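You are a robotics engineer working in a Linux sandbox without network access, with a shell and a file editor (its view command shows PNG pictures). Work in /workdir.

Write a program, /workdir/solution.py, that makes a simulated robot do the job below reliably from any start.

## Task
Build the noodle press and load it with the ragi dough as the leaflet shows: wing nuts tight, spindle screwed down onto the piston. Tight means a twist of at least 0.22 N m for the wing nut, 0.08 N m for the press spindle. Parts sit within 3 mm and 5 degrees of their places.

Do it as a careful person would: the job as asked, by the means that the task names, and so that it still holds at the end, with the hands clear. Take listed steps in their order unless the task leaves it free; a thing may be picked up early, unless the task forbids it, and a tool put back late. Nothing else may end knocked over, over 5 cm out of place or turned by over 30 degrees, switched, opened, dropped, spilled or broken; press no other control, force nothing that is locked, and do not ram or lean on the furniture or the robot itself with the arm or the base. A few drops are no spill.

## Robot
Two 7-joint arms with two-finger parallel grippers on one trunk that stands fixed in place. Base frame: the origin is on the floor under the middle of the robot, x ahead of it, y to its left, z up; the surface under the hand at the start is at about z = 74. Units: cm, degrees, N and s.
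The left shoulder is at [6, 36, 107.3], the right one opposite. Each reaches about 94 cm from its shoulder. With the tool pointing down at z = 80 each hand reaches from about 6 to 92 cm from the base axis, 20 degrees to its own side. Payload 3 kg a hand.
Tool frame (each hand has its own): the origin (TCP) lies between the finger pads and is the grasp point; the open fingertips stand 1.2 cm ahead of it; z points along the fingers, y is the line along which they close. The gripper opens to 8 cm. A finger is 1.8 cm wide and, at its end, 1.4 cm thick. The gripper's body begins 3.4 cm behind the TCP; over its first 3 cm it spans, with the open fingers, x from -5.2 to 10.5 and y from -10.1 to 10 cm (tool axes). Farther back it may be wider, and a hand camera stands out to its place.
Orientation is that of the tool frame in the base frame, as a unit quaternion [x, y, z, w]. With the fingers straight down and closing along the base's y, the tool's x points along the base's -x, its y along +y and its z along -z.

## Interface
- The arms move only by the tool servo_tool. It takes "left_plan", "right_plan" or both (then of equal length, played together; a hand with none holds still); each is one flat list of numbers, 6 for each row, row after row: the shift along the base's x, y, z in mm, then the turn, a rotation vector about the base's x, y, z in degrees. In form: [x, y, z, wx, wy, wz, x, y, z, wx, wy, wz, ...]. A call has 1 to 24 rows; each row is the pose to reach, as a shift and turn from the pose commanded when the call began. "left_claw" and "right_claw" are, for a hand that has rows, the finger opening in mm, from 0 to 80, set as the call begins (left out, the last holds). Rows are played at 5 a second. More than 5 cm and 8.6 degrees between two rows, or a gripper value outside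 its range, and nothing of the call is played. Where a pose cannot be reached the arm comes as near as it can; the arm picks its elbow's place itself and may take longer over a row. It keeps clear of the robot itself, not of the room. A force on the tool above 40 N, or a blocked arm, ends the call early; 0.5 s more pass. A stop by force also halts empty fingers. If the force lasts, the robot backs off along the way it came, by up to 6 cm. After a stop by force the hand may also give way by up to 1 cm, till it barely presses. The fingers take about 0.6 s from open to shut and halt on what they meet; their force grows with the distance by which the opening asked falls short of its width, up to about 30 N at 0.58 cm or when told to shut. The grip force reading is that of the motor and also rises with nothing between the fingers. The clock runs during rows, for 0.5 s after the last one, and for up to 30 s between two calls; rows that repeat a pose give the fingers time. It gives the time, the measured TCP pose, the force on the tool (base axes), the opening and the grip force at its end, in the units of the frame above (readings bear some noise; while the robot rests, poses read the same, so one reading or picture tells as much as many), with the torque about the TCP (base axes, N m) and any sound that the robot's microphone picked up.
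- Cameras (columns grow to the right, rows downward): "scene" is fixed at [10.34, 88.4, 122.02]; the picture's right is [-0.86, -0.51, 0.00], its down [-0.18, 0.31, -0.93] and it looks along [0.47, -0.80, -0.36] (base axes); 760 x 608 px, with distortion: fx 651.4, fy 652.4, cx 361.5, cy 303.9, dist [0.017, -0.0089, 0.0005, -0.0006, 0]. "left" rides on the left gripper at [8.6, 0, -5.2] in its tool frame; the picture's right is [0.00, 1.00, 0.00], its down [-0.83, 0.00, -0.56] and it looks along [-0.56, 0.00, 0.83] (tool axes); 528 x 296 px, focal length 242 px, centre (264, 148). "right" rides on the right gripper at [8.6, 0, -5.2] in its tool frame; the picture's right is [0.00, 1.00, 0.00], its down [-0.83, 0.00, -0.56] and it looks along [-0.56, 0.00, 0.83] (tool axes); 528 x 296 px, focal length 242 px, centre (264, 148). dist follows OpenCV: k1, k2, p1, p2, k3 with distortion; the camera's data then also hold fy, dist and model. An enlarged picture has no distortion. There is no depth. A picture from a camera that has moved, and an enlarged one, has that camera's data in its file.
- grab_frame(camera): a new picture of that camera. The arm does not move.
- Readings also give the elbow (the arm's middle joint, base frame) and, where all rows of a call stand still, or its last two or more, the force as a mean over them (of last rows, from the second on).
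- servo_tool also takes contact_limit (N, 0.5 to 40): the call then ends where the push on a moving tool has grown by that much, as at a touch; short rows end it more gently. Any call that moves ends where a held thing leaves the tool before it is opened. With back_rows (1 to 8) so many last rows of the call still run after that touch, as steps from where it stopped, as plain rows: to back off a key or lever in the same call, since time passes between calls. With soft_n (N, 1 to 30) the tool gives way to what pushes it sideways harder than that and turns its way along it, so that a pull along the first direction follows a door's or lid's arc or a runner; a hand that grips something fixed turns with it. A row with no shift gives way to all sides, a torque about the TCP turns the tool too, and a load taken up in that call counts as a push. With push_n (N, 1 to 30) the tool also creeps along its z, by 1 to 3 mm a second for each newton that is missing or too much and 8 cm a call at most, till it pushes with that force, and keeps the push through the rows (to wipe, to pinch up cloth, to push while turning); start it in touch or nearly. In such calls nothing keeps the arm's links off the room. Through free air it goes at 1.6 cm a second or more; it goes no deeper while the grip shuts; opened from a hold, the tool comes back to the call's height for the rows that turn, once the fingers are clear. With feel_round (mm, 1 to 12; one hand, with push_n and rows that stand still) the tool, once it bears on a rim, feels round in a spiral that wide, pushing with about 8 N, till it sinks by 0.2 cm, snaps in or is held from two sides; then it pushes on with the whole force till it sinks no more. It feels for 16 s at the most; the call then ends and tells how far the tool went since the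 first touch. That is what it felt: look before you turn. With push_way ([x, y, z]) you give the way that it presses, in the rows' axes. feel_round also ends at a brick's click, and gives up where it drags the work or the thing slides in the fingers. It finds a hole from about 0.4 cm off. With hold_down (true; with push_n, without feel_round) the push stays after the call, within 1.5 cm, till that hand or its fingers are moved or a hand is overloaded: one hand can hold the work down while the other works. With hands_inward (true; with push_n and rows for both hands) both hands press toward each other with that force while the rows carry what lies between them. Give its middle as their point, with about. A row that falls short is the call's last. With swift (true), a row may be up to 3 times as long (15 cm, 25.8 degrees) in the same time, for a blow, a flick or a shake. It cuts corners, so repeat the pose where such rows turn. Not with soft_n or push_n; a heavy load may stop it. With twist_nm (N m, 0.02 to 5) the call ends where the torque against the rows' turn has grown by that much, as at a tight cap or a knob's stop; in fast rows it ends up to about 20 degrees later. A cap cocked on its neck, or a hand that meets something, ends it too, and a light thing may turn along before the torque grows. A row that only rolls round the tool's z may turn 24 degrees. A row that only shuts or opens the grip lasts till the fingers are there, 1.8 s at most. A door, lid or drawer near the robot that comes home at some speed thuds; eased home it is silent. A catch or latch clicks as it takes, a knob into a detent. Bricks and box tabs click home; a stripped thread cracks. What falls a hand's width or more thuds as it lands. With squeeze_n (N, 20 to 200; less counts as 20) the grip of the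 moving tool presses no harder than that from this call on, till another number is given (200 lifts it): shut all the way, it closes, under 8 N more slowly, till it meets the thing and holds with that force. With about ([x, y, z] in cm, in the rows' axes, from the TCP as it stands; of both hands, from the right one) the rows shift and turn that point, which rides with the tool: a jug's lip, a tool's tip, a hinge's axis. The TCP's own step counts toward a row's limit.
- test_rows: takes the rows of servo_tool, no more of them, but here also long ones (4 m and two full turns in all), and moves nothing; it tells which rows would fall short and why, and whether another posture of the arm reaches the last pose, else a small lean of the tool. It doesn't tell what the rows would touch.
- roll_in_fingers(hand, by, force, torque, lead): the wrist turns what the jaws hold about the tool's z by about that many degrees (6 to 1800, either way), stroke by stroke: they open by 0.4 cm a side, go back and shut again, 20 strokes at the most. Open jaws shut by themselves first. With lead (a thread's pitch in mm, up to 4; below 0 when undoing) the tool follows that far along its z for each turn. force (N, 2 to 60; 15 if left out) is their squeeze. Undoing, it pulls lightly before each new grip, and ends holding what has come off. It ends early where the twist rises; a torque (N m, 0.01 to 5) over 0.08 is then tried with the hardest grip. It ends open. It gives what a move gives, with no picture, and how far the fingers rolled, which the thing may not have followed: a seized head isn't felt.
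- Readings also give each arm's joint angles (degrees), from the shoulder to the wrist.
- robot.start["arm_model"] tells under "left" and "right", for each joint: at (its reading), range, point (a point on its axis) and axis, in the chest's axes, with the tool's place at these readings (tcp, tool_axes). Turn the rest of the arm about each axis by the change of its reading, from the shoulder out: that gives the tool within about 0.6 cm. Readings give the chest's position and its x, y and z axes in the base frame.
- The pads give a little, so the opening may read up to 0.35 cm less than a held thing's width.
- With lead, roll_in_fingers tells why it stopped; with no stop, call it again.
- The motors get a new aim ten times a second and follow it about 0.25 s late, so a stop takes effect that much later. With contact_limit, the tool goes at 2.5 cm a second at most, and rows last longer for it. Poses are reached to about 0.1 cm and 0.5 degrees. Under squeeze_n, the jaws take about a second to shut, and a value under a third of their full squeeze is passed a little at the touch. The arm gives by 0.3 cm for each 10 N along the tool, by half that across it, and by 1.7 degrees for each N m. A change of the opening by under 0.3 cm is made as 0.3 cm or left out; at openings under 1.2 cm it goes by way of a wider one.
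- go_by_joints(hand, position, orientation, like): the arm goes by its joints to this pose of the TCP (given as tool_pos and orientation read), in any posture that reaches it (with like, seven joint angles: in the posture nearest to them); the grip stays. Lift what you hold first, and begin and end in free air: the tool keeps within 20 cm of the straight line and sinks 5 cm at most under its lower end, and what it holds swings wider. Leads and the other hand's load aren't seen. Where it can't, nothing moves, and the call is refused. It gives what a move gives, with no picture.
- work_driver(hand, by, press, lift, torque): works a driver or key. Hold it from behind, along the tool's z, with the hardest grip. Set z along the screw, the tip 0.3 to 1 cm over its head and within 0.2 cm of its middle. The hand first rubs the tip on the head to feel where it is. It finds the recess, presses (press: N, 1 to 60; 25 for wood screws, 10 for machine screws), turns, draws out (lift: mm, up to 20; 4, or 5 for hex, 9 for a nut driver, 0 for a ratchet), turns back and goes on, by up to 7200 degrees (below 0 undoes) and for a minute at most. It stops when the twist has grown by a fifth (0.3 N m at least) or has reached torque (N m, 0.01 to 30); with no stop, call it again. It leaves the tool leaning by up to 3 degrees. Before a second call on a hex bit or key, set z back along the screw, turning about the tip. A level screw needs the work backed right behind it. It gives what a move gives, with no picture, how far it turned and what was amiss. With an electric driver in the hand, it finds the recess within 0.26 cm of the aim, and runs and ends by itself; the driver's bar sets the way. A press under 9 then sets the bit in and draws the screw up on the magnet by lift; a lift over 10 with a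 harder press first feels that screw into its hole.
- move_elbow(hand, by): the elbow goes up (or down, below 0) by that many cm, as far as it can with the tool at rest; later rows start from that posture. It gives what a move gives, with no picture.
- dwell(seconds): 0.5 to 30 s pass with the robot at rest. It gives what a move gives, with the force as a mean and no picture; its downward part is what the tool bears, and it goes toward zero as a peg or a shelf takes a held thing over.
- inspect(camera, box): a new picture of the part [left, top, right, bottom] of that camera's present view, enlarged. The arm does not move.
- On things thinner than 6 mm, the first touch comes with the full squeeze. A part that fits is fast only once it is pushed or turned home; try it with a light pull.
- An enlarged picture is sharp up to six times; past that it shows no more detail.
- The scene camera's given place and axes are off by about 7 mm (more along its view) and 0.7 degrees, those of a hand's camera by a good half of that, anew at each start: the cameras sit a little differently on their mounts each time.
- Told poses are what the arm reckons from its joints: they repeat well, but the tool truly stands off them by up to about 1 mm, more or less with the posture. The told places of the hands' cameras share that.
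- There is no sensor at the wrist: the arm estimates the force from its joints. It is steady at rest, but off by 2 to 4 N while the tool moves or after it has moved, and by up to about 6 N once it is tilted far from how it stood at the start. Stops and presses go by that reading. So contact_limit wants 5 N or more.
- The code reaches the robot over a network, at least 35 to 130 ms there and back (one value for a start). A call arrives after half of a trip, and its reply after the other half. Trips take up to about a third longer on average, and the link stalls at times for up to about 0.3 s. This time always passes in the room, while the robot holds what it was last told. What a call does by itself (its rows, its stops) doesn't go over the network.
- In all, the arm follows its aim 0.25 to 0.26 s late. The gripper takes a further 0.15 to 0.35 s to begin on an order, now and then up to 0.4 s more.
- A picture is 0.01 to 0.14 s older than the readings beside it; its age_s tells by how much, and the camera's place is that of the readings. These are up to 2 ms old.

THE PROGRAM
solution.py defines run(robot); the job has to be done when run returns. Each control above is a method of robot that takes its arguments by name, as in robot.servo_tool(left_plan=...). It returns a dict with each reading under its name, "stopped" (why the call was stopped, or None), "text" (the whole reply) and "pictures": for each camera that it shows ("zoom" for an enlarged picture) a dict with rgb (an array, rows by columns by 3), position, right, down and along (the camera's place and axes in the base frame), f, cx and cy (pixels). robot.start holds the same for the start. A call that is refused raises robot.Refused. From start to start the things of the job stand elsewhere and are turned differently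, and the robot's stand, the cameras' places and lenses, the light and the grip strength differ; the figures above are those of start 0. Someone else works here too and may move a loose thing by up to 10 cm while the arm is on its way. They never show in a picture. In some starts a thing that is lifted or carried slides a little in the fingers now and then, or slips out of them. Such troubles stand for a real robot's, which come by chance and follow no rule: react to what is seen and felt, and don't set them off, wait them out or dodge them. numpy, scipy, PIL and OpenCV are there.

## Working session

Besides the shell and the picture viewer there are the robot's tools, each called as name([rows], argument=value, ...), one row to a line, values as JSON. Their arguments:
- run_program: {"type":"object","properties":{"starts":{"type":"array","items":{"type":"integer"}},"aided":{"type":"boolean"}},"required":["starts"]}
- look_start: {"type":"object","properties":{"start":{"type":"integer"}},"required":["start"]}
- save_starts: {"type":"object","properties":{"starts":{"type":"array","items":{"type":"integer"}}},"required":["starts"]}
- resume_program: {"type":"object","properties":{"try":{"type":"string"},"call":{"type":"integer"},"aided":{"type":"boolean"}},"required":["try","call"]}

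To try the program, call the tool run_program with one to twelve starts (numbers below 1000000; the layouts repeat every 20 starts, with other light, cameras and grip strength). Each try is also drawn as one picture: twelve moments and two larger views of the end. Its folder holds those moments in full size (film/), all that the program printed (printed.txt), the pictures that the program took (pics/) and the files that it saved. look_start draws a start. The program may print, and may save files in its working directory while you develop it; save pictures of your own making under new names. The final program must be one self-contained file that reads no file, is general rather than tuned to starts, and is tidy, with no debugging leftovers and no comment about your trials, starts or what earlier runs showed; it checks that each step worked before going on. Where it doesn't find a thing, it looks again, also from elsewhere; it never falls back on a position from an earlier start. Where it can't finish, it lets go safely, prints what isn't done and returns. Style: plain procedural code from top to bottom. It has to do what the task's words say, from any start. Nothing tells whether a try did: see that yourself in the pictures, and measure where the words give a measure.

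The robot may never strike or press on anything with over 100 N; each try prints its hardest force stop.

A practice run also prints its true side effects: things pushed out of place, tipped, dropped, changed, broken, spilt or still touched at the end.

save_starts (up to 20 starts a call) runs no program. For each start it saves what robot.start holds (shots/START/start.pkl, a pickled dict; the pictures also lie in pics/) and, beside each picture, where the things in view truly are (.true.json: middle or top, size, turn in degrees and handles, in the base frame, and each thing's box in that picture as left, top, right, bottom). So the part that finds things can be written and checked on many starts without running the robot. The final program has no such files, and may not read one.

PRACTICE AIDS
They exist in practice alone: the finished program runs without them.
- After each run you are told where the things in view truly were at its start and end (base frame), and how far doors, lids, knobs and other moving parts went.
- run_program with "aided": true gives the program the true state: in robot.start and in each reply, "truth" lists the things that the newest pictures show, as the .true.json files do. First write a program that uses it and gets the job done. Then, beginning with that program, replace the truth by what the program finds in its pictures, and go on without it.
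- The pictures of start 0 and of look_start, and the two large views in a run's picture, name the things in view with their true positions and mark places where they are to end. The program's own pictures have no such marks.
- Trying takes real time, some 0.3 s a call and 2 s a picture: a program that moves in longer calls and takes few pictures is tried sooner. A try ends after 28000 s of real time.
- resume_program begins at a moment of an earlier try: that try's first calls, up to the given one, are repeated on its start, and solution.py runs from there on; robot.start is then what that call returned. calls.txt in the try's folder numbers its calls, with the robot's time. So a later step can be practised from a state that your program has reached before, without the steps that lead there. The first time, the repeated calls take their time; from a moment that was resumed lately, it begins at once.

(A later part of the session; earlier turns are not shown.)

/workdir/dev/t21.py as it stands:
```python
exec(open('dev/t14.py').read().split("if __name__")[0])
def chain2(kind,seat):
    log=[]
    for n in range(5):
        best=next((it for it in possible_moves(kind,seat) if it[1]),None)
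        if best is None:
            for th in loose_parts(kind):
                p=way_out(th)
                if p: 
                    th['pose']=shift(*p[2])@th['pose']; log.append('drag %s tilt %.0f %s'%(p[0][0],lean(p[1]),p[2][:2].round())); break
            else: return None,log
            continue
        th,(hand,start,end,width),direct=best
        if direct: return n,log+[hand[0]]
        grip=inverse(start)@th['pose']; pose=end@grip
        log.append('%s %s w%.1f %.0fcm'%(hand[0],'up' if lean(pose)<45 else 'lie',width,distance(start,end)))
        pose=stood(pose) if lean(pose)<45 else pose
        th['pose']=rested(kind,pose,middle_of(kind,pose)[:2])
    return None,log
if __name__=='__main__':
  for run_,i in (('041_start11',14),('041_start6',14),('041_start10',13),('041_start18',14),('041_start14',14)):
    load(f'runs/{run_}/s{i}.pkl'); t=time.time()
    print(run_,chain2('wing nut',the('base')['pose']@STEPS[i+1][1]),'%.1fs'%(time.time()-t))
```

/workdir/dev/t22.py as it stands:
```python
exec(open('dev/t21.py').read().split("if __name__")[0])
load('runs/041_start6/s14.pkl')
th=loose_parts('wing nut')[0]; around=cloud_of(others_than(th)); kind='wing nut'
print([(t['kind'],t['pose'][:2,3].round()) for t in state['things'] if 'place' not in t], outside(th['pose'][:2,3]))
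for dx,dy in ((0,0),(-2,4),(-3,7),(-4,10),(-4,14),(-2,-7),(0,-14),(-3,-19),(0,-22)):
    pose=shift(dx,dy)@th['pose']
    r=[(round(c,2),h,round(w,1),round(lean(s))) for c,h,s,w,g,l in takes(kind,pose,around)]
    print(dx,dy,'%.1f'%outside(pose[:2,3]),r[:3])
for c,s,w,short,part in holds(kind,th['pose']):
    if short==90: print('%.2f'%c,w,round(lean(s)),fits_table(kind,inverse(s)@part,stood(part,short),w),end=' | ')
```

```bash
cd /workdir && cat src/e_move.py src/g_grip.py
```

```text
# ---------------------------------------------------------------- moving and looking

SHOULDERS = {"left": np.array([6, 36, 107.3]), "right": np.array([6, -36, 107.3])}
SIDE = {"left": 1, "right": -1}
CAMERA = shift(8.6, 0, -5.2) @ turn(y=-34.26) @ turn(z=90)
TRAVEL = 22.0
HIGH = 35.0


def command(name, **arguments):
    reply = getattr(state["robot"], name)(**arguments)
    state["reading"] = {**state["reading"], **reply}
    return reply


def tool(hand):
    pose = shift(*state["reading"][hand + "_tool_pos"])
    pose[:3, :3] = Rotation.from_quat(state["reading"][hand + "_orientation"]).as_matrix()
    return pose


def gap(hand):
    return state["reading"][hand + "_finger_gap"]


def tips(hand):
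    return np.vstack([solid["corners"] for solid in fingers(gap(hand))])


def differs(a, b, length, angle):
    return np.linalg.norm(a[:3, 3] - b[:3, 3]) > length or np.linalg.norm(rotation_vector(inverse(a) @ b)) > angle


def aim(hand):
    """The pose that the arm was last sent to, from which rows count."""
    sent = state["aim"].get(hand)
    return tool(hand) if sent is None or differs(sent, tool(hand), 0.5, 2.5) else sent


def nearest_on(poses, pose):
    """The pose on the way through some poses that comes nearest to a given one."""
    way = [shift(*(b - a)[:3, 3] * t) @ a @ turn(*rotation_vector(inverse(a) @ b) * t)
           for a, b in zip(poses, poses[1:]) for t in np.linspace(0, 1, 21)]
    return min(way, key=lambda other: np.linalg.norm((other - pose)[:3] * [10, 10, 10, 1]))


def plan_of(hand, poses):
    """Poses as rows for the robot. A turn of over half a circle goes on the same way round."""
    start, rows = aim(hand), [np.zeros(6)]
    for pose in poses:
        short = rotation_vector(pose @ inverse(start))
        angles = min(short, short - 360 * unit(short), key=lambda vector: np.linalg.norm(vector - rows[-1][3:]))
        rows.append(np.r_[10 * (pose[:3, 3] - start[:3, 3]), angles])
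    return {hand + "_plan": [round(float(value), 3) for value in np.ravel(rows[1:])]}


def play(hand, poses, opening=None, **options):
    """Sends a hand through poses in one call. Gives why it was stopped, or None."""
    start = aim(hand)
    if opening is not None:
        options[hand + "_claw"] = float(np.clip(10 * opening, 0, 80))
    stopped = command("servo_tool", **plan_of(hand, poses), **options).get("stopped")
    state["aim"][hand] = nearest_on([start, *poses], tool(hand)) if stopped else poses[-1]
    if stopped and "row's line" not in stopped:
        state["aim"][hand] = None
    return stopped


def wrist_turn(hand, pose):
    """How far the last joint stands from the middle of its range, roughly, with the tool at this pose."""
    return wrap(heading(pose[:3, 1]) - 90 - heading(pose[:3, 3] - SHOULDERS[hand]) + 45 * SIDE[hand])


def path(hand, start, end, step=4.0, angle=7.5, least=1):
    """Poses along a straight line, turning the way round that the wrist allows."""
    sweep = heading(end[:3, 3] - SHOULDERS[hand]) - heading(start[:3, 3] - SHOULDERS[hand])
    yaw = wrist_turn(hand, end) - wrist_turn(hand, start) + sweep
    rest = rotation_vector(inverse(start) @ turn(z=-yaw) @ end)
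    offset = end[:3, 3] - start[:3, 3]
    count = int(np.ceil(max(least, np.linalg.norm(offset) / step, np.hypot(yaw, np.linalg.norm(rest)) / angle)))
    spin = shift(*-start[:3, 3]) @ start
    return [shift(*(start[:3, 3] + offset * t)) @ turn(z=yaw * t) @ spin @ turn(*(rest * t))
            for t in np.arange(1, count + 1) / count]


def path_through(hand, targets, step, angle=7.5):
    poses = [aim(hand)]
    for target in targets:
        poses += path(hand, poses[-1], target, step, angle)
    return poses[1:]


def move(hand, *targets, step=4.0, opening=None, **options):
    """Moves a hand along straight lines through the targets. Gives why it was stopped, or None."""
    poses = path_through(hand, [*targets, targets[-1]], step)
    for begin in range(0, len(poses), 22):
        rows = poses[begin:begin + 22]
        if differs(aim(hand), rows[0], 4.8, 8.4):
            rows[:1] = path(hand, aim(hand), rows[0], step=4.5, angle=8.2)
        stopped = play(hand, rows, opening, **options) if len(rows) <= 24 else "out of reach"
        if stopped:
            return stopped
    return "out of reach" if differs(tool(hand), targets[-1], 0.8, 4) else None


def raised(pose, height):
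    """The pose, moved straight up to at least this height over the table."""
    return shift(z=max(0.0, state["table"] + height - pose[2, 3])) @ pose


def clear_height(pose, points, margin, floor):
    """The height over the table at which the tool has these points of its own clear above all that is near them."""
    cloud, points = state["cloud"], apply(pose, points)
    middle = (points.min(0) + points.max(0))[:2] / 2
    near = np.linalg.norm(cloud[:, :2] - middle, axis=1) < np.linalg.norm(points[:, :2] - middle, axis=1).max() + margin
    return (cloud[near, 2] - state["table"] + 1.7).max(initial=floor) + pose[2, 3] - points[:, 2].min()


def outside(places):
    """How far level places lie outside the part of the table on which things were seen."""
    return (places @ state["room"][:, :2].T + state["room"][:, 2]).max(-1)


def way_round(hand, start, end, radius):
    """Level places from one pose to another that keep a load of this radius over bare table where they can."""
    ends = np.array([start[:2, 3], end[:2, 3]])
    low, high = ends.min(0) - 26, ends.max(0) + 26
    grid = np.stack(np.meshgrid(*(np.arange(a, b + 2, 2.0) for a, b in zip(low, high)), indexing="ij"), -1)
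    reach = np.linalg.norm(grid - SHOULDERS[hand][:2], axis=2)
    toll = (np.clip(radius + 3 - cKDTree(state["cloud"][:, :2]).query(grid)[0], 0, 4)
            + 3 * np.clip(radius + 12 - np.linalg.norm(grid - the("base")["pose"][:2, 3], axis=2), 0, None)
            + np.maximum(0, outside(grid) + 4) ** 2 / 2
            + 20 * np.maximum(0, np.maximum(29 - reach, reach - 73)))
    cell, goal = (tuple(np.round((point - low) / 2).astype(int)) for point in ends)
    steps = 2 * np.hypot(*np.mgrid[-1:2, -1:2])
    total = np.full(toll.shape, np.inf)
    total[goal] = 0
    for _ in range(2 * sum(toll.shape)):
        total = np.minimum(total, grey_erosion(total, structure=-steps, mode="constant", cval=np.inf) + toll)
    total, places = np.pad(total, 1, constant_values=np.inf), [ends[0]]
    while cell != goal:
        around = total[cell[0]:cell[0] + 3, cell[1]:cell[1] + 3] + np.where(steps, steps, np.inf)
        cell = tuple(np.add(cell, np.unravel_index(around.argmin(), (3, 3))) - 1)
        places.append(grid[cell])
    return uniform_filter1d(np.array([*places, ends[1]]), 3, axis=0, mode="nearest")


def swing(hand, target):
    """Goes by the joints to high over a target. This puts the elbow on top and unwinds the shoulder."""
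    move(hand, raised(aim(hand), HIGH))
    offset = (target[:3, 3] - SHOULDERS[hand])[:2]
    reach = float(np.clip(np.linalg.norm(offset), 32, 66))
    place = (*SHOULDERS[hand][:2] + reach * unit(offset), state["table"] + HIGH + 2)
    pose = pointing_down(place, heading(target[:3, 1]) - 90)
    posture = [-SIDE[hand] * heading(offset), 1.9 * (reach - 55), 0, 120, 0, 65, SIDE[hand] * wrist_turn(hand, pose) - 45]
    try:
        command("go_by_joints", hand=hand, position=pose[:3, 3].tolist(), like=posture,
                orientation=Rotation.from_matrix(pose[:3, :3]).as_quat().tolist())
        state["aim"][hand] = None
    except state["robot"].Refused:
        trace('REFUSED swing',hand,desc(aim(hand)),desc(pose),__import__('sys').exc_info()[1]) #D
        move(hand, pose)


def park(hand):
    pose = pointing_down((28, 60 * SIDE[hand], state["table"] + HIGH), 20 * SIDE[hand])
    if differs(tool(hand), pose, 4, 10):
        swing(hand, pose)


def approach(hand, target):
    """Makes this the working hand, with the other one out of its way, and swings it near a far target if it is empty."""
    if state["working"] != hand:
        park(HANDS[hand == "left"])
        state["working"] = hand
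    wound = abs(state["reading"][hand + "_joint angles"][2]) > 25
    if not state["held"] and (wound or distance(tool(hand), target) > 22):
        swing(hand, target)


def low_way(hand, target, load):
    """Tool poses that take a load toward a target round other things, and no higher than it takes to clear them."""
    start, solids = aim(hand), HAND_BODY + fingers(gap(hand))
    places = way_round(hand, start, target, np.linalg.norm(apply(start, load)[:, :2] - start[:2, 3], axis=1).max())
    poses = [start, *path(hand, start, target, least=len(places))]
    along = [np.interp(np.linspace(0, 1, len(poses)), np.linspace(0, 1, len(places)), line) for line in places.T]
    poses = [shift(*(place - pose[:3, 3])) @ pose for place, pose in zip(np.c_[*along, [state["table"]] * len(poses)], poses)]
    heights = [clear_height(pose, np.vstack([tips(hand), load]), 2, 2.6) for pose in poses]
    for i, pose in enumerate(poses):
        while heights[i] < TRAVEL and clearance(hand, shift(z=heights[i]) @ pose, solids, state["cloud"]) < 1.5:
            heights[i] += 1.5
    return [shift(z=height) @ pose for pose, height in zip(poses, maximum_filter1d(heights, 3))]


def high_way(hand, target):
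    """Tool poses that take an empty hand straight toward a target, above all that is on the way."""
    poses = [aim(hand), *path(hand, aim(hand), target)]
    height = max(max(clear_height(pose, tips(hand), 2, 9.5), clear_height(pose, HAND_CORNERS, 1 + lean(pose) / 5, 9.5))
                 for pose in poses) if state["things"] else HIGH
    return [raised(pose, height) for pose in poses]


def travel(hand, target, opening=None, load=None):
    """Goes up, across and down to a pose. Gives why it stopped, or None."""
    approach(hand, target)
    state["cloud"] = cloud_of([thing for thing in state["things"] if thing is not state["held"]])
    poses = high_way(hand, target) if load is None else low_way(hand, target, load)
    if load is not None: trace('way',' '.join('%.0f'%(p[2,3]-state['table']) for p in poses)) #D
    stopped = move(hand, *poses, step=4.2 if load is None else 3.0, opening=opening)
    if abs(state["reading"][hand + "_joint angles"][2]) > 45: trace('elbow',state["reading"][hand + "_joint angles"],state["reading"][hand + "_elbow"],arm_joints(hand, aim(hand))[1]) #D
    return move(hand, target, step=3.0) if stopped in (None, "out of reach") else stopped


def set_fingers(hand, opening, **options):
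    return play(hand, [aim(hand)] * 3, opening, **options)


def photograph(hand, point=None, size=None):
    """A picture from a hand's camera: all of its view, or enlarged to this size round a point."""
    if point is None:
        raw = command("grab_frame", camera=hand)["pictures"][hand]
    else:
        lens = state["lens"][hand]
        local = apply(inverse(tool(hand) @ CAMERA @ state["mount"][hand]), point)
        whole = np.array(lens["rgb"].shape[1::-1])
        half = whole / 2 * np.clip(size * lens["f"] / max(local[2], 1) / whole[1], 1 / 6, 1)
        middle = np.clip([lens["cx"], lens["cy"]] + lens["f"] * local[:2] / max(local[2], 1), half, whole - half)
        corners = [int(round(value)) for value in (*(middle - half), *(middle + half))]
        raw = command("inspect", camera=hand, box=corners)["pictures"]["zoom"]
    picture = prepared(raw, hand)
    picture["blockers"] = [({"solids": fingers(gap(hand), 0.15), "middle": np.zeros(3), "radius": 9}, tool(hand))]
    return picture


def viewpoint(point, away, yaw, slant):
    """The tool pose from which its camera looks at a point from this far away, slanted from the vertical."""
    pose = pointing_down((0, 0, 0), yaw, 34.26 - slant) @ CAMERA
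    return shift(*(np.asarray(point) - pose[:3, 3] - away * pose[:3, 2])) @ pose @ inverse(CAMERA)


# ---------------------------------------------------------------- keeping clear

def arm_joints(hand, pose):
    """Where the wrist and the elbow will be, roughly, with the tool at this pose."""
    shoulder, back = SHOULDERS[hand], pose[:3, 3] - 20.7 * pose[:3, 2]
    wrist = back
    for _ in range(2):
        line = wrist - shoulder
        length = np.linalg.norm(line)
        along = (length ** 2 + 32.7 ** 2 - 39.3 ** 2) / (2 * length)
        elbow = shoulder + along * unit(line) + np.sqrt(max(0, 32.7 ** 2 - along ** 2)) * unit(np.cross(line, np.cross([0, 0, 1], line)))
        wrist = back + 8.8 * unit(np.cross(pose[:3, 2], np.cross(elbow - back, pose[:3, 2])))
    return wrist, elbow


def spare_reach(hand, pose):
    return 72 - np.linalg.norm(arm_joints(hand, pose)[0] - SHOULDERS[hand])


def wrist_bend(hand, pose):
    """How far the last joint but one bends the tool down from the forearm, roughly, with the tool at this pose."""
    across = unit(np.cross(UP, pose[:3, 3] - SHOULDERS[hand]))
    line = pose[:3, 3] - 20.7 * pose[:3, 2] + 8.8 * np.cross(across, pose[:3, 2]) - SHOULDERS[hand]
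    length = np.linalg.norm(line)
    forearm = np.arccos(min(1.0, (length ** 2 + 39.3 ** 2 - 32.7 ** 2) / (2 * length * 39.3)))
    return np.degrees(np.arctan2(np.cross(line, pose[:3, 2]) @ across, line @ pose[:3, 2]) - forearm) - 12


def reachable(hand, pose, margin=2.0):
    if any(hand == other and not differs(pose, far, 3, 25) for other, far in state["beyond"]):
        return False
    return margin < spare_reach(hand, pose) < 51 and abs(wrist_turn(hand, pose)) < 140 and wrist_bend(hand, pose) > -24


def confirmed(hand, *poses):
    """Asks the robot whether a hand gets to these poses in turn, from above. One that it doesn't is remembered."""
    approach(hand, poses[0])
    targets = [raised(aim(hand), 12)]
    for pose in poses:
        targets += [raised(pose, 12), pose, raised(pose, 12)]
        if "fall short" in command("test_rows", **plan_of(hand, path_through(hand, targets, 200, 90)))["text"]:
            state["beyond"].append((hand, pose))
            return False
    return True


def gap_to_line(points, a, b):
    part = np.clip((points - a) @ (b - a) / ((b - a) @ (b - a) + 1e-9), 0, 1)
    return np.linalg.norm(points - a - part[:, None] * (b - a), axis=1)


def cloud_of(things):
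    return np.vstack([np.zeros((0, 3)), *(apply(thing["pose"], CLOUDS[thing["kind"]]) for thing in things)])


def clearance(hand, pose, solids, cloud):
    """The least distance, up to 2 cm, of a hand and forearm from the table and from a cloud of points.

    It counts the way straight down to the pose as well. The fingers may come close to the table.
    """
    least = min(2.0, *(apply(pose, solid["corners"])[:, 2].min() - state["table"] + 0.3 for solid in HAND_BODY))
    wrist, elbow = arm_joints(hand, pose)
    bulge = wrist - 8.5 * SIDE[hand] * unit(np.cross(pose[:3, 2], elbow - wrist))
    least = min(least, min(wrist[2], bulge[2]) - 7 - state["table"])
    if least < 0.15:
        return float(least)
    high = cloud[cloud[:, 2] > min(wrist[2], bulge[2]) - 12]
    head = pose[:3, 3] - 24 * pose[:3, 2]
    for ends in ((wrist, bulge), (wrist, head), (wrist, elbow), (bulge, elbow)) if len(high) else ():
        least = min(least, gap_to_line(high, *ends).min() - 5.5 - lean(pose) / 15)
    near = cloud[np.linalg.norm(cloud[:, :2] - (pose[:3, 3] - 8 * pose[:3, 2])[:2], axis=1) < 14 + 0.2 * lean(pose)]
    for rise in (0, 1.5, 3, 5, 8):
        local = apply(inverse(shift(z=rise) @ pose), near[near[:, 2] > pose[2, 3] + rise - 4])
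        for solid in solids:
            inside = ((local > solid["corners"].min(0) - least) & (local < solid["corners"].max(0) + least)).all(1)
            if inside.any():
                least = min(least, gap_to(solid, local[inside]).min())
        if least < 0:
            break
    return float(least)


# ---------------------------------------------------------------- choosing grips

# For parts gripped from above across their axis: the height of the grip and their width there.
ACROSS = {"leg": (5.0, 2.3), "sleeve": (5.5, 1.8), "barrel": (5.6, 5.46), "die": (1.6, 4.72), "dough": (2.7, 3.84),
          "piston": (3.0, 1.56), "head plate": (2.15, 3.4)}
# For parts that lie on their side: the same, and how far from upright they may be let go.
SIDEWAYS = {"leg": (4.5, 2.3, 0), "sleeve": (5.2, 1.8, 0), "barrel": (4.6, 5.46, 0), "dough": (2.0, 3.84, 10),
            "piston": (2.3, 1.56, 26), "wing nut": (1.55, 4.14, 26), "spindle": (5.3, 1.4, 0)}
REVERSIBLE = ("leg", "sleeve", "dough")
SYMMETRY = {"cradle": 120, "head plate": 120, "wing nut": 180, "spindle": 180}
PLAY = 1.6


def grips(kind):
    """The tool poses, in a part's own frame, in which it goes into the press, each with the width between the pads."""
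    if kind in ACROSS:
        height, width = ACROSS[kind]
        return [(pointing_down((0, 0, height), yaw), width) for yaw in range(0, SYMMETRY.get(kind, 15), 15)]
    if kind == "dish":
        return [(shift(4.78, 0, 2.25) @ turn(y=24) @ pointing_down((0, 0, 0), side), 0.3) for side in (90, -90)]
    if kind == "cradle":
        return [(turn(z=a) @ pointing_down((3.4, 0, 1.3), side), 1.2) for a in (45, 60, 75) for side in (90, -90)]
    if kind == "wing nut":
        return [(pointing_down((0, 0, 1.55), 0), 1.76)]
    return [(pointing_down((0, 0, SPINDLE_BAR + 0.3), 0), 1.96)]


def alike(kind, pose):
    """All the poses in which a part looks as it does in this one."""
    return [pose @ turn(z=a) for a in range(0, 360, SYMMETRY.get(kind, 15))]


def reversed_pose(kind, pose):
    return pose @ shift(z=2 * SHAPES[kind]["middle"][2]) @ turn(x=180)


def stood(pose, short=0.0):
    """The pose, turned the shortest way until its z axis is this far from pointing up."""
    angle = np.degrees(np.arccos(np.clip(pose[2, 2], -1, 1))) - short
    return shift(*pose[:3, 3]) @ turn(*unit(np.cross(pose[:3, 2], UP)) * angle) @ shift(*-pose[:3, 3]) @ pose


def rested(kind, pose, spot):
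    """The pose, shifted to rest on the table with its middle over a spot. An upright spindle rests in its block."""
    corners = apply(pose, np.vstack([solid["corners"] for solid in SHAPES[kind]["solids"]]))
    floor = state["table"] + (SOCKET if kind == "spindle" and lean(pose) < 45 else 0)
    return shift(*(spot - middle_of(kind, pose)[:2]), floor - corners[:, 2].min()) @ pose


def merit(hand, pose, opening, cloud):
    """How good a tool pose is: its clearance, less for a stretched arm or a wrist turned far. Below zero it won't do."""
    if not reachable(hand, pose) or not reachable(hand, raised(pose, TRAVEL), 1):
        return -1.0
    room = clearance(hand, pose, HAND_BODY + fingers(opening), cloud) - 0.15
    ahead = wrap(heading(pose[:3, 1]) - 90 - heading(pose[:3, 3] - SHOULDERS[hand]))
    ease = (1 - abs(ahead) / 720) * np.clip((spare_reach(hand, pose) - 1.5) / 7, 0.05, 1)
    return room if room < 0 else min(room, 1.5) * ease


def best_pose(hand, poses, opening, cloud):
    return max(((merit(hand, pose, opening, cloud), pose) for pose in poses), key=first, default=(-1.0, None))


def route(kind, place, seat, cloud):
    """The best way to take an upright part straight to its seat: hand, tool poses at both ends and width. Or None."""
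    options = []
    for hand in HANDS:
        for grip, width in grips(kind):
            near, start = best_pose(hand, [pose @ grip for pose in alike(kind, place)], width + PLAY, cloud)
            ends = [shift(z=0.6) @ raised(pose @ grip, LOWEST.get(kind, 0)) for pose in alike(kind, seat)]
            far, end = best_pose(hand, ends, width + 1, cloud) if near > 0 else (-1, None)
            options.append((min(near, far) * (near + far + 4), hand, start, end, width))
    best = max(options, key=first)
    return best[1:] if best[0] > 0 else None


def finger_height(pose, opening):
    return min(apply(pose, solid["corners"])[:, 2].min() for solid in fingers(opening)) - state["table"]


def side_grips(kind, pose):
    """Grips on a part that lies or leans: a cost, the tool pose, the width, and the part with its upper end named."""
    height, width, _ = SIDEWAYS[kind]
    length = 1.45 if kind == "wing nut" else 2 * SHAPES[kind]["middle"][2]
    ends = [pose, reversed_pose(kind, pose)] if kind in REVERSIBLE else [pose]
    pinches = [(abs(roll) / 30, end, height, yaw, roll, width)
               for end in ends for yaw in (0, 180) for roll in ((0,) if kind == "wing nut" else (0, 18, -18))]
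    if length < 8 - PLAY and kind != "dough":
        pinches += [(0.5 + abs(skew) / 50, pose, length / 2, yaw + skew, 0, length + abs(skew) / 40)
                    for yaw in (90, -90) for skew in (0, 14, -14, 28, -28) if abs(skew) * length < 100]
    for cost, end, level, yaw, roll, span in pinches:
        over = pointing_down(apply(end, [0, 0, level]), heading(end[:3, 2]) + yaw) @ turn(x=roll)
        for tilt, back in product((0, -13, 13, -23, 23, -37, 37, -46, 46), (0.3, 0.7)):
            start = over @ turn(y=tilt) @ shift(z=-back)
            lift = max(0.0, 0.15 - finger_height(start, span + PLAY))
            if lift + back < 0.95:
                yield cost + abs(tilt) / 500 + (back - 0.3) / 2, shift(z=lift) @ start, span, end


def holds(kind, pose):
    """Ways to take a part and set it down again: a cost, the tool pose, the width, and how the part is let go."""
    if pose[2, 2] > 0.8:
        return [(abs(tilt) / 40, shift(z=abs(tilt) / 90) @ same @ grip @ turn(y=tilt), width, 0, pose)
                for grip, width in grips(kind) for same in alike(kind, pose) for tilt in (0, -14, 14, -26, 26, 40)]
    if kind not in SIDEWAYS:
        return []
    return [(cost + (2 if short == 90 else short / 100), start, width, short, end)
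            for cost, start, width, end in side_grips(kind, pose)
            for short in (0, 10, 18, 26, 90) if short == 90 or short <= SIDEWAYS[kind][2] and width == SIDEWAYS[kind][1]]


def free_spots(thing, cloud):
    """Places on the table, the best first: roomy, far from its edge, near the thing and in easy reach of the press's arm."""
    spots = np.array(list(product(np.arange(*WORK_AREA[:2], 1.5), np.arange(*WORK_AREA[2:], 1.5))))
    spots = spots[outside(spots) < 0]
    room = cKDTree(cloud[:, :2]).query(spots)[0] - SHAPES[thing["kind"]]["radius"]
    reach = np.linalg.norm(spots - SHOULDERS[HANDS[int(the("base")["pose"][1, 3] < 0)]][:2], axis=1)
    cost = (0.3 * np.maximum(np.abs(reach - 56), 14) + 0.15 * np.linalg.norm(spots - thing["pose"][:2, 3], axis=1)
            - np.minimum(np.minimum(room, 9), 4 - outside(spots)))
    chosen = []
    for i in np.argsort(cost):
        if room[i] > 1.5 and all(np.linalg.norm(spots[i] - spot) > 5 for spot in chosen):
            chosen.append(spots[i])
    return chosen[:30]


def resting_place(hand, thing, grip, lie, width, seat=None):
    """The tool pose that sets a part down, tilted as it is in lie, where it can be taken on to its seat. Or None."""
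    kind, around = thing["kind"], cloud_of(others_than(thing))
    upright = lean(lie) < 45
    for spot in [the("block")["pose"][:2, 3]] if kind == "spindle" and upright else free_spots(thing, around):
        parts = [rested(kind, turn(z=yaw) @ lie, spot) for yaw in range(0, 360, 20)]
        parts = [part for part in parts if upright or abs(wrap(heading(part[:3, 2]) - 180)) < 30]
        good, end = best_pose(hand, [part @ inverse(grip) for part in parts], width + PLAY, around)
        if good > 0.05 and (seat is None or (route(kind, stood(end @ grip), seat, around) if upright
                                             else any(takes(kind, end @ grip, around, 45, 0.4)))):
            return end
    return None


def fits_table(kind, grip, lie, width):
    """Whether a hand stays off the table, and off the part itself, when it sets down a part that is tilted so."""
    end = rested(kind, lie, np.zeros(2)) @ inverse(grip)
    return (apply(end, HAND_CORNERS)[:, 2].min() > state["table"] and finger_height(end, width) > 0.02
            and apply(end, [0, 0, -20.7])[2] > state["table"] + 8
            and gap_to(HAND_BODY[0], apply(grip, CLOUDS[kind])).min() > 0.2)


def takes(kind, pose, cloud, flattest=90, least=0.0):
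    """The holds on a part that a hand has room for: a cost, hand, tool pose, width, grip and how the part is let go."""
    for cost, start, width, short, part in sorted(holds(kind, pose), key=first):
        grip, lie = inverse(start) @ part, stood(part, short)
        cost += max(0.0, lean(lie @ inverse(grip)) - 55) / 100
        for hand in HANDS if short <= flattest and fits_table(kind, grip, lie, width) else ():
            good = merit(hand, start, width + PLAY, cloud)
            if good > least:
                yield cost - min(good, 0.6) + (hand != state["working"]) / 100, hand, start, width, grip, lie


def relay(thing, seat):
    """A way to set a part down, upright if it can be, where it is easier to take: hand, tool poses and width. Or None."""
    options = islice(takes(thing["kind"], thing["pose"], cloud_of(apart_from(thing))), 40)
    for cost, hand, start, width, grip, lie in sorted(options, key=first):
        end = resting_place(hand, thing, grip, lie, width, seat)
        if end is not None:
            trace('relay',thing["kind"],hand,'cost %.2f lean %.0f tool %.0f>%.0f width %.1f'%(cost,lean(lie),lean(start),lean(end),width),start[:3,3],end[:3,3]) #D
            thing["pose"] = start @ grip
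            return hand, start, end, width
    return None


def way_out(thing):
    """A way to draw a part, under the shut fingertips, to where it can be taken: hand, tool pose and shift. Or None."""
    kind, around = thing["kind"], cloud_of(others_than(thing))
    points, nearest = apply(thing["pose"], CLOUDS[kind]), cKDTree(around).query
    top = points[points[:, 2] > points[:, 2].max() - 0.15].mean(0)
    poses = [pointing_down(top, yaw, tilt) @ shift(0.8 * np.sign(tilt), 0, -1.2)
             for yaw, tilt in product(range(0, 360, 15), (0, 12, -12, 24, -24, 36, 48))]
    starts = [(merit(hand, pose, 0, around) * (1 - lean(pose) / 70), hand, pose) for hand in HANDS for pose in poses]
    starts = [start[1:] for start in sorted(starts, key=first, reverse=True)[:30] if start[0] > 0]
    offsets = [turn(z=way)[:3, 0] * length for way in range(0, 360, 15) for length in (4, 7, 10, 14, 19)]
    offsets = [offset for offset in offsets if outside((top + offset)[:2]) < max(2, outside(top[:2]) - 3)]
    for offset in sorted(offsets, key=lambda offset: 0.3 * np.linalg.norm(offset) - nearest(top + offset)[0]):
        steps = [offset * t for t in np.linspace(0, 1, 2 + int(np.linalg.norm(offset) / 2))]
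        gaps = [nearest(points + step)[0].min() for step in steps]
        for hand, pose in starts if min(gaps[1:]) > min(gaps[0], 0.8) else ():
            if all(merit(hand, shift(*step) @ pose, 0, around) > 0 for step in steps[::-1]):
                if any(takes(kind, shift(*offset) @ thing["pose"], around, 90, 0.4)):
                    return hand, pose, offset
                break
    return None
```

```bash
cd /workdir && cat dev/t14.py dev/dbg.py dev/x18.py dev/x19.py; cat src/f_survey.py
```

```text
exec(open('dev/lib.py').read())
import copy
quiet=[]
def trace(*a): quiet.append(' '.join(map(str,a)))
def load(p):
    state.update(pickle.load(open(p,'rb')))
    if isinstance(state['room'],tuple):
        k=pickle.load(open(p.rsplit('/',1)[0]+'/known.pkl','rb'))
        state['room']=ConvexHull([t['pose'][:2,3] for t in k['things']]).equations
    state['beyond']=[]
def chain_of(kind,seat,only=None):
    for n in range(4):
        best=next((it for it in possible_moves(kind,seat) if it[1]),None)
        if best is None: return None
        th,(hand,start,end,width),direct=best
        if direct: return n
        grip=inverse(start)@th['pose']; pose=end@grip
        pose=stood(pose) if lean(pose)<45 else pose
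        th['pose']=rested(kind,pose,middle_of(kind,pose)[:2])
    return None
if __name__=='__main__':
    rng=np.random.default_rng(int(sys.argv[1]))
    load('runs/031_start1/s14.pkl'); t=time.time(); print(chain_of('wing nut',the('base')['pose']@STEPS[15][1]),time.time()-t,quiet); 
    for trial in range(int(sys.argv[2])):
        quiet.clear()
        run_=rng.choice(['031_start2','031_start1','031_start2','028_start7'])
        i=int(rng.choice([3,5,7,8,11,11,15,15,16]))
        if i==16: run_='031_start2'
        load(f'runs/{run_}/s{i-1:02d}.pkl'); kind,place=STEPS[i]
        th=[t for t in state['things'] if t['kind']==kind and 'place' not in t][0]
        base=the('base')['pose']
        while True:
            p=base[:2,3]+rng.uniform(-25,25,2)
            pose=shift(*p,74)@turn(z=rng.uniform(0,360))@RESTS[kind][0 if kind=='wing nut' else -1][0]
            if outside(p)<3 and cKDTree(cloud_of(others_than(th))).query(apply(pose,CLOUDS[kind]))[0].min()>0.25 and np.linalg.norm(p-base[:2,3])>9: break
        th['pose']=pose; t=time.time()
        n=chain_of(kind,base@place)
        print(run_[-6:],kind,p.round(0),'r %.1f'%np.linalg.norm(p-base[:2,3]),'near %.1f'%cKDTree(cloud_of(others_than(th))).query(apply(pose,CLOUDS[kind]))[0].min(),'->',n,'%.1fs'%(time.time()-t),'|'.join(q.split('[')[0][6+len(kind):] for q in quiet))
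import pickle,time,sys,os
np.set_printoptions(precision=2,suppress=True,linewidth=200)
_log=[]
def trace(*a):
    with open('trace.txt','a') as f: print('[%d %.0f]'%(state.get('calls',0),state['reading']['clock']),*a,file=f)
def desc(p): return '%6.2f %6.2f %6.2f rv %s'%(*p[:3,3],np.round(rotation_vector(p),2))
_command=command
def command(name,**k):
    r=_command(name,**k); state['calls']=state.get('calls',0)+1
    if r.get('stopped'): trace('STOP',r['stopped'][:100])
    e=extra(r)
    if name not in('inspect','grab_frame') and e and 'every row is' not in e: trace('   >',name,e[:200])
    return r
def extra(r):
    return ' | '.join(l for l in r['text'].split('\n') if l and not l.startswith(('stopped in','left_','right_','left j','right j','chest','clock','truth','stops so far')))
def show(h,tag=''):
    r=state['reading']; p=tool(h)
    trace(tag,'p',p[:3,3],'rv',rotation_vector(p@np.diag([-1.,1,-1,1])),'F',r[h+'_ft_force'],'Tz',r[h+'_wrist_torque'][2],'gap',r[h+'_finger_gap'],r[h+'_finger_force'])
def save(name):
    pickle.dump({k:v for k,v in state.items() if k not in('robot','lens')},open(name+'.pkl','wb')); trace('saved',name,'at call',state['calls'])
def restore(robot,path):
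    state.update(pickle.load(open(path,'rb'))); state['robot']=robot
    state['lens']={h:dict(rgb=np.zeros((296,528,3)),f=241.9,cx=264,cy=148) for h in HANDS}
    if os.path.exists(os.path.dirname(path)+'/pics/000_left.json'):
        import json
        for h in HANDS: state['lens'][h]['f']=json.load(open(os.path.dirname(path)+f'/pics/000_{h}.json'))['f']
def overlay(pic,items,name,blockers=()):
    im=cv2.resize(pic['rgb'][:,:,::-1],None,fx=2,fy=2,interpolation=cv2.INTER_CUBIC).copy()
    for form,pose in items:
        P,_,_,_,good=edge_equations(pic,form,pose,0.05,[b for b in [*items,*blockers] if b[1] is not pose])
        for u,g in zip(project(pic,P)[0],good):
            cv2.circle(im,(int((u[0]*2-.5)*16),int((u[1]*2-.5)*16)),14,(0,255,0) if g else (0,0,255),-1,cv2.LINE_AA,4)
    cv2.imwrite('o%04d_%s.jpg'%(state['calls'],name.replace(' ','_')),im)
NAMES={'press base':'base','steel noodle dish':'dish','barrel cradle':'cradle','head plate':'head plate','press barrel':'barrel','noodle die':'die','ragi dough':'dough','brass piston':'piston','black press leg':'leg','steel press sleeve':'sleeve','wing nut':'wing nut','press spindle':'spindle'}
_command2=command
def command(name,**k):
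    r=_command2(name,**k)
    if r.get('truth'): state['truth']=r['truth']
    return r
def true_error(kind,pose,frame):
    if 'truth' not in state: return ''
    mid=apply(pose,SHAPES[kind]['middle'])
    ts=[t for t in state['truth'] if NAMES.get(t.get('name'))==kind]
    if not ts: return 'no truth'
    t=min(ts,key=lambda t:np.linalg.norm(t['centre']-mid))
    return 'TRUE err %s in tool %s tilt %s/%.1f'%((t['centre']-mid)@frame[:3,:3],apply(inverse(frame),t['centre']),t.get('tilt'),lean(pose))

_look_for=look_for
def look_for(thing):
    near=thing['pose'][:3,3].copy()
    r=_look_for(thing)
    trace('LOOKED',thing['kind'],r,'near',near,'est',apply(thing['pose'],SHAPES[thing['kind']]['middle']),'%.0f'%lean(thing['pose']),[(t['centre'],t.get('tilt')) for t in state.get('truth',[]) if NAMES.get(t.get('name'))==thing['kind']])
    return r

_command3=command
def command(name,**k):
    r=_command3(name,**k)
    seen=state.setdefault('seen',{})
    for t in r.get('truth') or []:
        key=t.get('id') or t.get('name'); c=np.array(t['centre'])
        old=seen.setdefault(key,[])
        if not any(np.linalg.norm(c-o)<1.0 for o in old):
            held=state.get('held')
            n=COUNTS.get(NAMES.get(t.get('name')),1)
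            if len(old)>=n and not (held and held['kind']==NAMES.get(t.get('name'))) and not (state['things'] and np.linalg.norm(c[:2]-the('base')['pose'][:2,3])<8): trace('MOVED',key,c,t.get('tilt'),'was',old[:3])
            old.append(c)
    return r
_set=set_fingers
def set_fingers(hand,opening,**o):
    if opening==0 and state['held'] and state['width']>4:
        if MODE=='light':
            for op in np.arange(4.16,3.9,-0.03):
                for more in (0.34,0): _set(hand,op+more)
                f=[command("dwell", seconds=0.5)[hand + "_finger_force"] for _ in range(2)]
                trace('light',op,gap(hand),f)
                if np.mean(f)>3: break
            return
        if MODE=='sq': return _set(hand,0,squeeze_n=20)
        if MODE=='open': return _set(hand,3.98)
    return _set(hand,opening,**o)
def run(robot):
    restore(robot,PKL); state['reading']={**state['reading'],**robot.start}; state['aim']={}
    kind,place=STEPS[N]
    thing,(hand,start,end,width),direct=next_move(kind,the('base')['pose']@place)
    if pick(hand,thing,start,width): set_down(hand,end)
    show(hand,'end')
    command('dwell',seconds=2)
PKL='/workdir/runs/041_start18/s14.pkl'; N=15; MODE='full'
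def run(robot):
    restore(robot,PKL); state['reading']={**state['reading'],**robot.start}; state['aim']={}
    for h in HANDS: show(h,h)
    trace([ (t['centre'],t.get('tilt')) for t in robot.start.get('truth',[]) if t['name']=='wing nut'])
    for i in range(5):
        r=command('grab_frame',camera='scene')
        trace([ (t['centre'],t.get('tilt')) for t in r.get('truth',[]) if t['name']=='wing nut'],r['clock'])
PKL='/workdir/runs/041_start18/s14.pkl'
# ---------------------------------------------------------------- getting to know the table

def survey(offset=0.0):
    """Pictures of the whole table from above, by both hands."""
    pictures = []
    rows = [(30, 0, 35), (37, 14, 29), (41, 25, 29), (42, 37, 29)]
    for hand, ys in (("right", (0, -28)), ("left", (56, 28))):
        for y in ys:
            for x, slant, size in rows:
                eye = np.array([x, y + offset, state["table"] + 47])
                pose = viewpoint(eye, 0, 0, slant)
                travel(hand, pose, opening=8)
                pictures.append(photograph(hand, apply(pose @ CAMERA, [0, 0, 47]), size))
            rows.reverse()
    return pictures


def sight_base(picture, guess, reach, sweep):
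    """Fits the base to one picture: its disc first, then its rods, turned by up to sweep from the guess."""
    starts = [slid([picture], DISC, shift(z=rise) @ guess, reach) for rise in (-1, -0.5, 0, 0.5, 1)]
    pose = max((fit([picture], DISC, start, [1, 1, 1, 0.1, 0.1, 0.01], 0.4) for start in starts), key=share_of)[0]
    nudges = np.array([(x, y, 0) for x in (-0.12, 0, 0.12) for y in (-0.12, 0, 0.12)])
    turned = [best_shift([picture], POSTS, pose @ turn(z=yaw), nudges, 0.15) for yaw in np.arange(-sweep, sweep, 1.5)]
    pose = max(turned, key=share_of)[0]
    return max((fit([picture], SHAPES["base"], pose, [1, 1, 1, 0.5, 0.5, 5], reach) for reach in (0.3, 0.7)), key=share_of)


def calibrate_hand(hand, base):
    """Looks at the base from several sides to learn how the hand's camera sits. Gives the base's pose."""
    middle = base[:3, 3] + [0, 0, 8.5]
    ahead = heading(middle - SHOULDERS[hand])
    pictures = []
    for yaw, slant in ((0, 34), (-55, 42), (55, 42), (90, 25), (-90, 25), (0, 8), (0, 50)):
        poses = [viewpoint(middle, away, ahead + yaw, slant) for away in (31, 35, 40)]
        poses = [pose for pose in poses if reachable(hand, pose, 2) and pose[2, 3] > state["table"] + 22]
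        if poses:
            travel(hand, poses[0])
            pictures.append(photograph(hand, middle, 25))
    fits = [sight_base(picture, base, 1.8, 60) for picture in pictures]
    for _ in range(2):
        good = [(picture, pose) for picture, (pose, share) in zip(pictures, fits)
                if share > max(0.6, max(map(share_of, fits)) - 0.12)]
        if not good:
            return None
        base = calibrate(hand, good)
        fits = [fit([picture], SHAPES["base"], base, [0.3, 0.3, 0.3, 0.2, 0.2, 1], 0.3) for picture in pictures]
    trace('calib',hand,len(good),len(pictures),' | '.join(str(np.r_[(inverse(base)@p)[:3,3],q]) for p,q in fits)) #D
    return base


def missing(kind):
    return COUNTS.get(kind, 1) - sum(thing["kind"] == kind for thing in state["things"])


def take_stock(pictures, thorough):
    """Adds to the known things what is still missing and shows in the pictures."""
    for kind in filter(missing, RESTS):
        for share, pose in find(pictures, kind, state["things"], rests=RESTS[kind][:None if thorough else 1])[:missing(kind)]:
            trace(kind,desc(pose),'%.2f'%share) #D
            if share > 0.45:
                state["things"].append({"kind": kind, "pose": pose, "missed": []})
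                if kind in HOLDERS:
                    state["things"].append({"kind": HOLDERS[kind], "pose": shift(*pose[:2, 3], state["table"])})


def find_base(pictures):
    """Adds the press base to the known things, and calibrates both hands' cameras on it."""
    seen = [item for picture in pictures for item in candidates(picture, "base", RESTS["base"][0], WORK_AREA)]
    base = max(seen, key=first, default=(0, None))[1]
    for hand in reversed(HANDS):
        base = None if base is None else calibrate_hand(hand, base)
        if base is not None: trace(hand,'mount',desc(state['mount'][hand]),'base',desc(base)) #D
    if base is not None:
        state["things"].append({"kind": "base", "pose": base, "place": np.eye(4)})


def get_to_know():
    """Finds the things on the table, looking again from elsewhere while some are missing. Says whether all were found."""
    for offset in (0, 12, -12):
        pictures = survey(offset)
        if missing("base"):
            find_base(pictures)
        if not missing("base"):
            take_stock(pictures, thorough=offset != 0)
        if not any(map(missing, RESTS)):
            places = [thing["pose"][:2, 3] for thing in state["things"]]
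            state["room"] = ConvexHull(places).equations
            return True
    print("Not found:", ", ".join(filter(missing, RESTS)))
    return False
```

```bash
cd /workdir && sed -i "1s#.*#exec(open('dev/t14.py').read().split(\"if __name__\")[0])#" dev/t22.py && python dev/t22.py
```

```text
[('leaflet', array([68., 29.])), ('pad', array([51., 43.])), ('spindle', array([33., 48.])), ('block', array([33., 48.])), ('saucer', array([32.,  3.])), ('wing nut', array([62., 27.]))] -6.238425929306544
0 0 -6.2 []
-2 4 -6.4 []
-3 7 -6.0 []
-4 10 -5.7 []
-4 14 -4.0 []
-2 -7 -9.7 []
0 -14 -9.0 []
-3 -19 -12.9 [(1.4, 'left', 4.1, 0), (1.41, 'right', 4.1, 0), (1.6, 'left', 4.1, 0)]
0 -22 -10.5 [(1.4, 'left', 4.1, 0), (1.41, 'right', 4.1, 0), (1.6, 'left', 4.1, 0)]
2.00 4.14 0 False | 2.20 4.14 0 False | 2.00 4.14 0 True | 2.20 4.14 0 True | 2.50 1.45 0 False | 2.70 1.45 0 False | 2.53 1.45 13 False | 2.73 1.45 13 False | 2.53 1.45 13 False | 2.73 1.45 13 False | 2.55 1.45 23 False | 2.75 1.45 23 False | 2.55 1.45 23 False | 2.75 1.45 23 False | 2.57 1.45 37 False | 2.77 1.45 37 False | 2.57 1.45 37 False | 2.77 1.45 37 False | 2.59 1.45 46 False | 2.79 1.45 46 False | 2.59 1.45 46 False | 2.79 1.45 46 False | 2.78 1.7999999999999998 0 False | 2.98 1.7999999999999998 0 False | 2.81 1.7999999999999998 13 False | 3.01 1.7999999999999998 13 False | 2.81 1.7999999999999998 13 False | 3.01 1.7999999999999998 13 False | 2.83 1.7999999999999998 23 False | 3.03 1.7999999999999998 23 False | 2.83 1.7999999999999998 23 False | 3.03 1.7999999999999998 23 False | 2.85 1.7999999999999998 37 False | 3.05 1.7999999999999998 37 False | 2.85 1.7999999999999998 37 False | 3.05 1.7999999999999998 37 False | 2.87 1.7999999999999998 46 False | 3.07 1.7999999999999998 46 False | 2.87 1.7999999999999998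 46 False | 3.07 1.7999999999999998 46 False | 2.78 1.7999999999999998 0 False | 2.98 1.7999999999999998 0 False | 2.81 1.7999999999999998 13 False | 3.01 1.7999999999999998 13 False | 2.81 1.7999999999999998 13 False | 3.01 1.7999999999999998 13 False | 2.83 1.7999999999999998 23 False | 3.03 1.7999999999999998 23 False | 2.83 1.7999999999999998 23 False | 3.03 1.7999999999999998 23 False | 2.85 1.7999999999999998 37 False | 3.05 1.7999999999999998 37 False | 2.85 1.7999999999999998 37 False | 3.05 1.7999999999999998 37 False | 2.87 1.7999999999999998 46 False | 3.07 1.7999999999999998 46 False | 2.87 1.7999999999999998 46 False | 3.07 1.7999999999999998 46 False | 3.06 2.15 0 False | 3.26 2.15 0 False | 3.09 2.15 13 False | 3.29 2.15 13 False | 3.09 2.15 13 False | 3.29 2.15 13 False | 3.11 2.15 23 False | 3.31 2.15 23 False | 3.11 2.15 23 False | 3.31 2.15 23 False | 3.13 2.15 37 False | 3.33 2.15 37 False | 3.13 2.15 37 False | 3.33 2.15 37 False | 3.15 2.15 46 False | 3.35 2.15 46 False | 3.15 2.15 46 False | 3.35 2.15 46 False | 3.06 2.15 0 False | 3.26 2.15 0 False | 3.09 2.15 13 False | 3.29 2.15 13 False | 3.09 2.15 13 False | 3.29 2.15 13 False | 3.11 2.15 23 False | 3.31 2.15 23 False | 3.11 2.15 23 False | 3.31 2.15 23 False | 3.13 2.15 37 False | 3.33 2.15 37 False | 3.13 2.15 37 False | 3.33 2.15 37 False | 3.15 2.15 46 False | 3.35 2.15 46 False | 3.15 2.15 46 False | 3.35 2.15 46 False | 2.50 1.45 0 False | 2.70 1.45 0 False | 2.53 1.45 13 False | 2.73 1.45 13 False | 2.53 1.45 13 False | 2.73 1.45 13 False | 2.55 1.45 23 False | 2.75 1.45 23 False | 2.55 1.45 23 False | 2.75 1.45 23 False | 2.57 1.45 37 False | 2.77 1.45 37 False | 2.57 1.45 37 False | 2.77 1.45 37 False | 2.59 1.45 46 False | 2.79 1.45 46 False | 2.59 1.45 46 False | 2.79 1.45 46 False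 | 2.78 1.7999999999999998 0 False | 2.98 1.7999999999999998 0 False | 2.81 1.7999999999999998 13 False | 3.01 1.7999999999999998 13 False | 2.81 1.7999999999999998 13 False | 3.01 1.7999999999999998 13 False | 2.83 1.7999999999999998 23 False | 3.03 1.7999999999999998 23 False | 2.83 1.7999999999999998 23 False | 3.03 1.7999999999999998 23 False | 2.85 1.7999999999999998 37 False | 3.05 1.7999999999999998 37 False | 2.85 1.7999999999999998 37 False | 3.05 1.7999999999999998 37 False | 2.87 1.7999999999999998 46 False | 3.07 1.7999999999999998 46 False | 2.87 1.7999999999999998 46 False | 3.07 1.7999999999999998 46 False | 2.78 1.7999999999999998 0 False | 2.98 1.7999999999999998 0 False | 2.81 1.7999999999999998 13 False | 3.01 1.7999999999999998 13 False | 2.81 1.7999999999999998 13 False | 3.01 1.7999999999999998 13 False | 2.83 1.7999999999999998 23 False | 3.03 1.7999999999999998 23 False | 2.83 1.7999999999999998 23 False | 3.03 1.7999999999999998 23 False | 2.85 1.7999999999999998 37 False | 3.05 1.7999999999999998 37 False | 2.85 1.7999999999999998 37 False | 3.05 1.7999999999999998 37 False | 2.87 1.7999999999999998 46 False | 3.07 1.7999999999999998 46 False | 2.87 1.7999999999999998 46 False | 3.07 1.7999999999999998 46 False | 3.06 2.15 0 False | 3.26 2.15 0 False | 3.09 2.15 13 False | 3.29 2.15 13 False | 3.09 2.15 13 False | 3.29 2.15 13 False | 3.11 2.15 23 False | 3.31 2.15 23 False | 3.11 2.15 23 False | 3.31 2.15 23 False | 3.13 2.15 37 False | 3.33 2.15 37 False | 3.13 2.15 37 False | 3.33 2.15 37 False | 3.15 2.15 46 False | 3.35 2.15 46 False | 3.15 2.15 46 False | 3.35 2.15 46 False | 3.06 2.15 0 False | 3.26 2.15 0 False | 3.09 2.15 13 False | 3.29 2.15 13 False | 3.09 2.15 13 False | 3.29 2.15 13 False | 3.11 2.15 23 False | 3.31 2.15 23 False |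 3.11 2.15 23 False | 3.31 2.15 23 False | 3.13 2.15 37 False | 3.33 2.15 37 False | 3.13 2.15 37 False | 3.33 2.15 37 False | 3.15 2.15 46 False | 3.35 2.15 46 False | 3.15 2.15 46 False | 3.35 2.15 46 False | 
```

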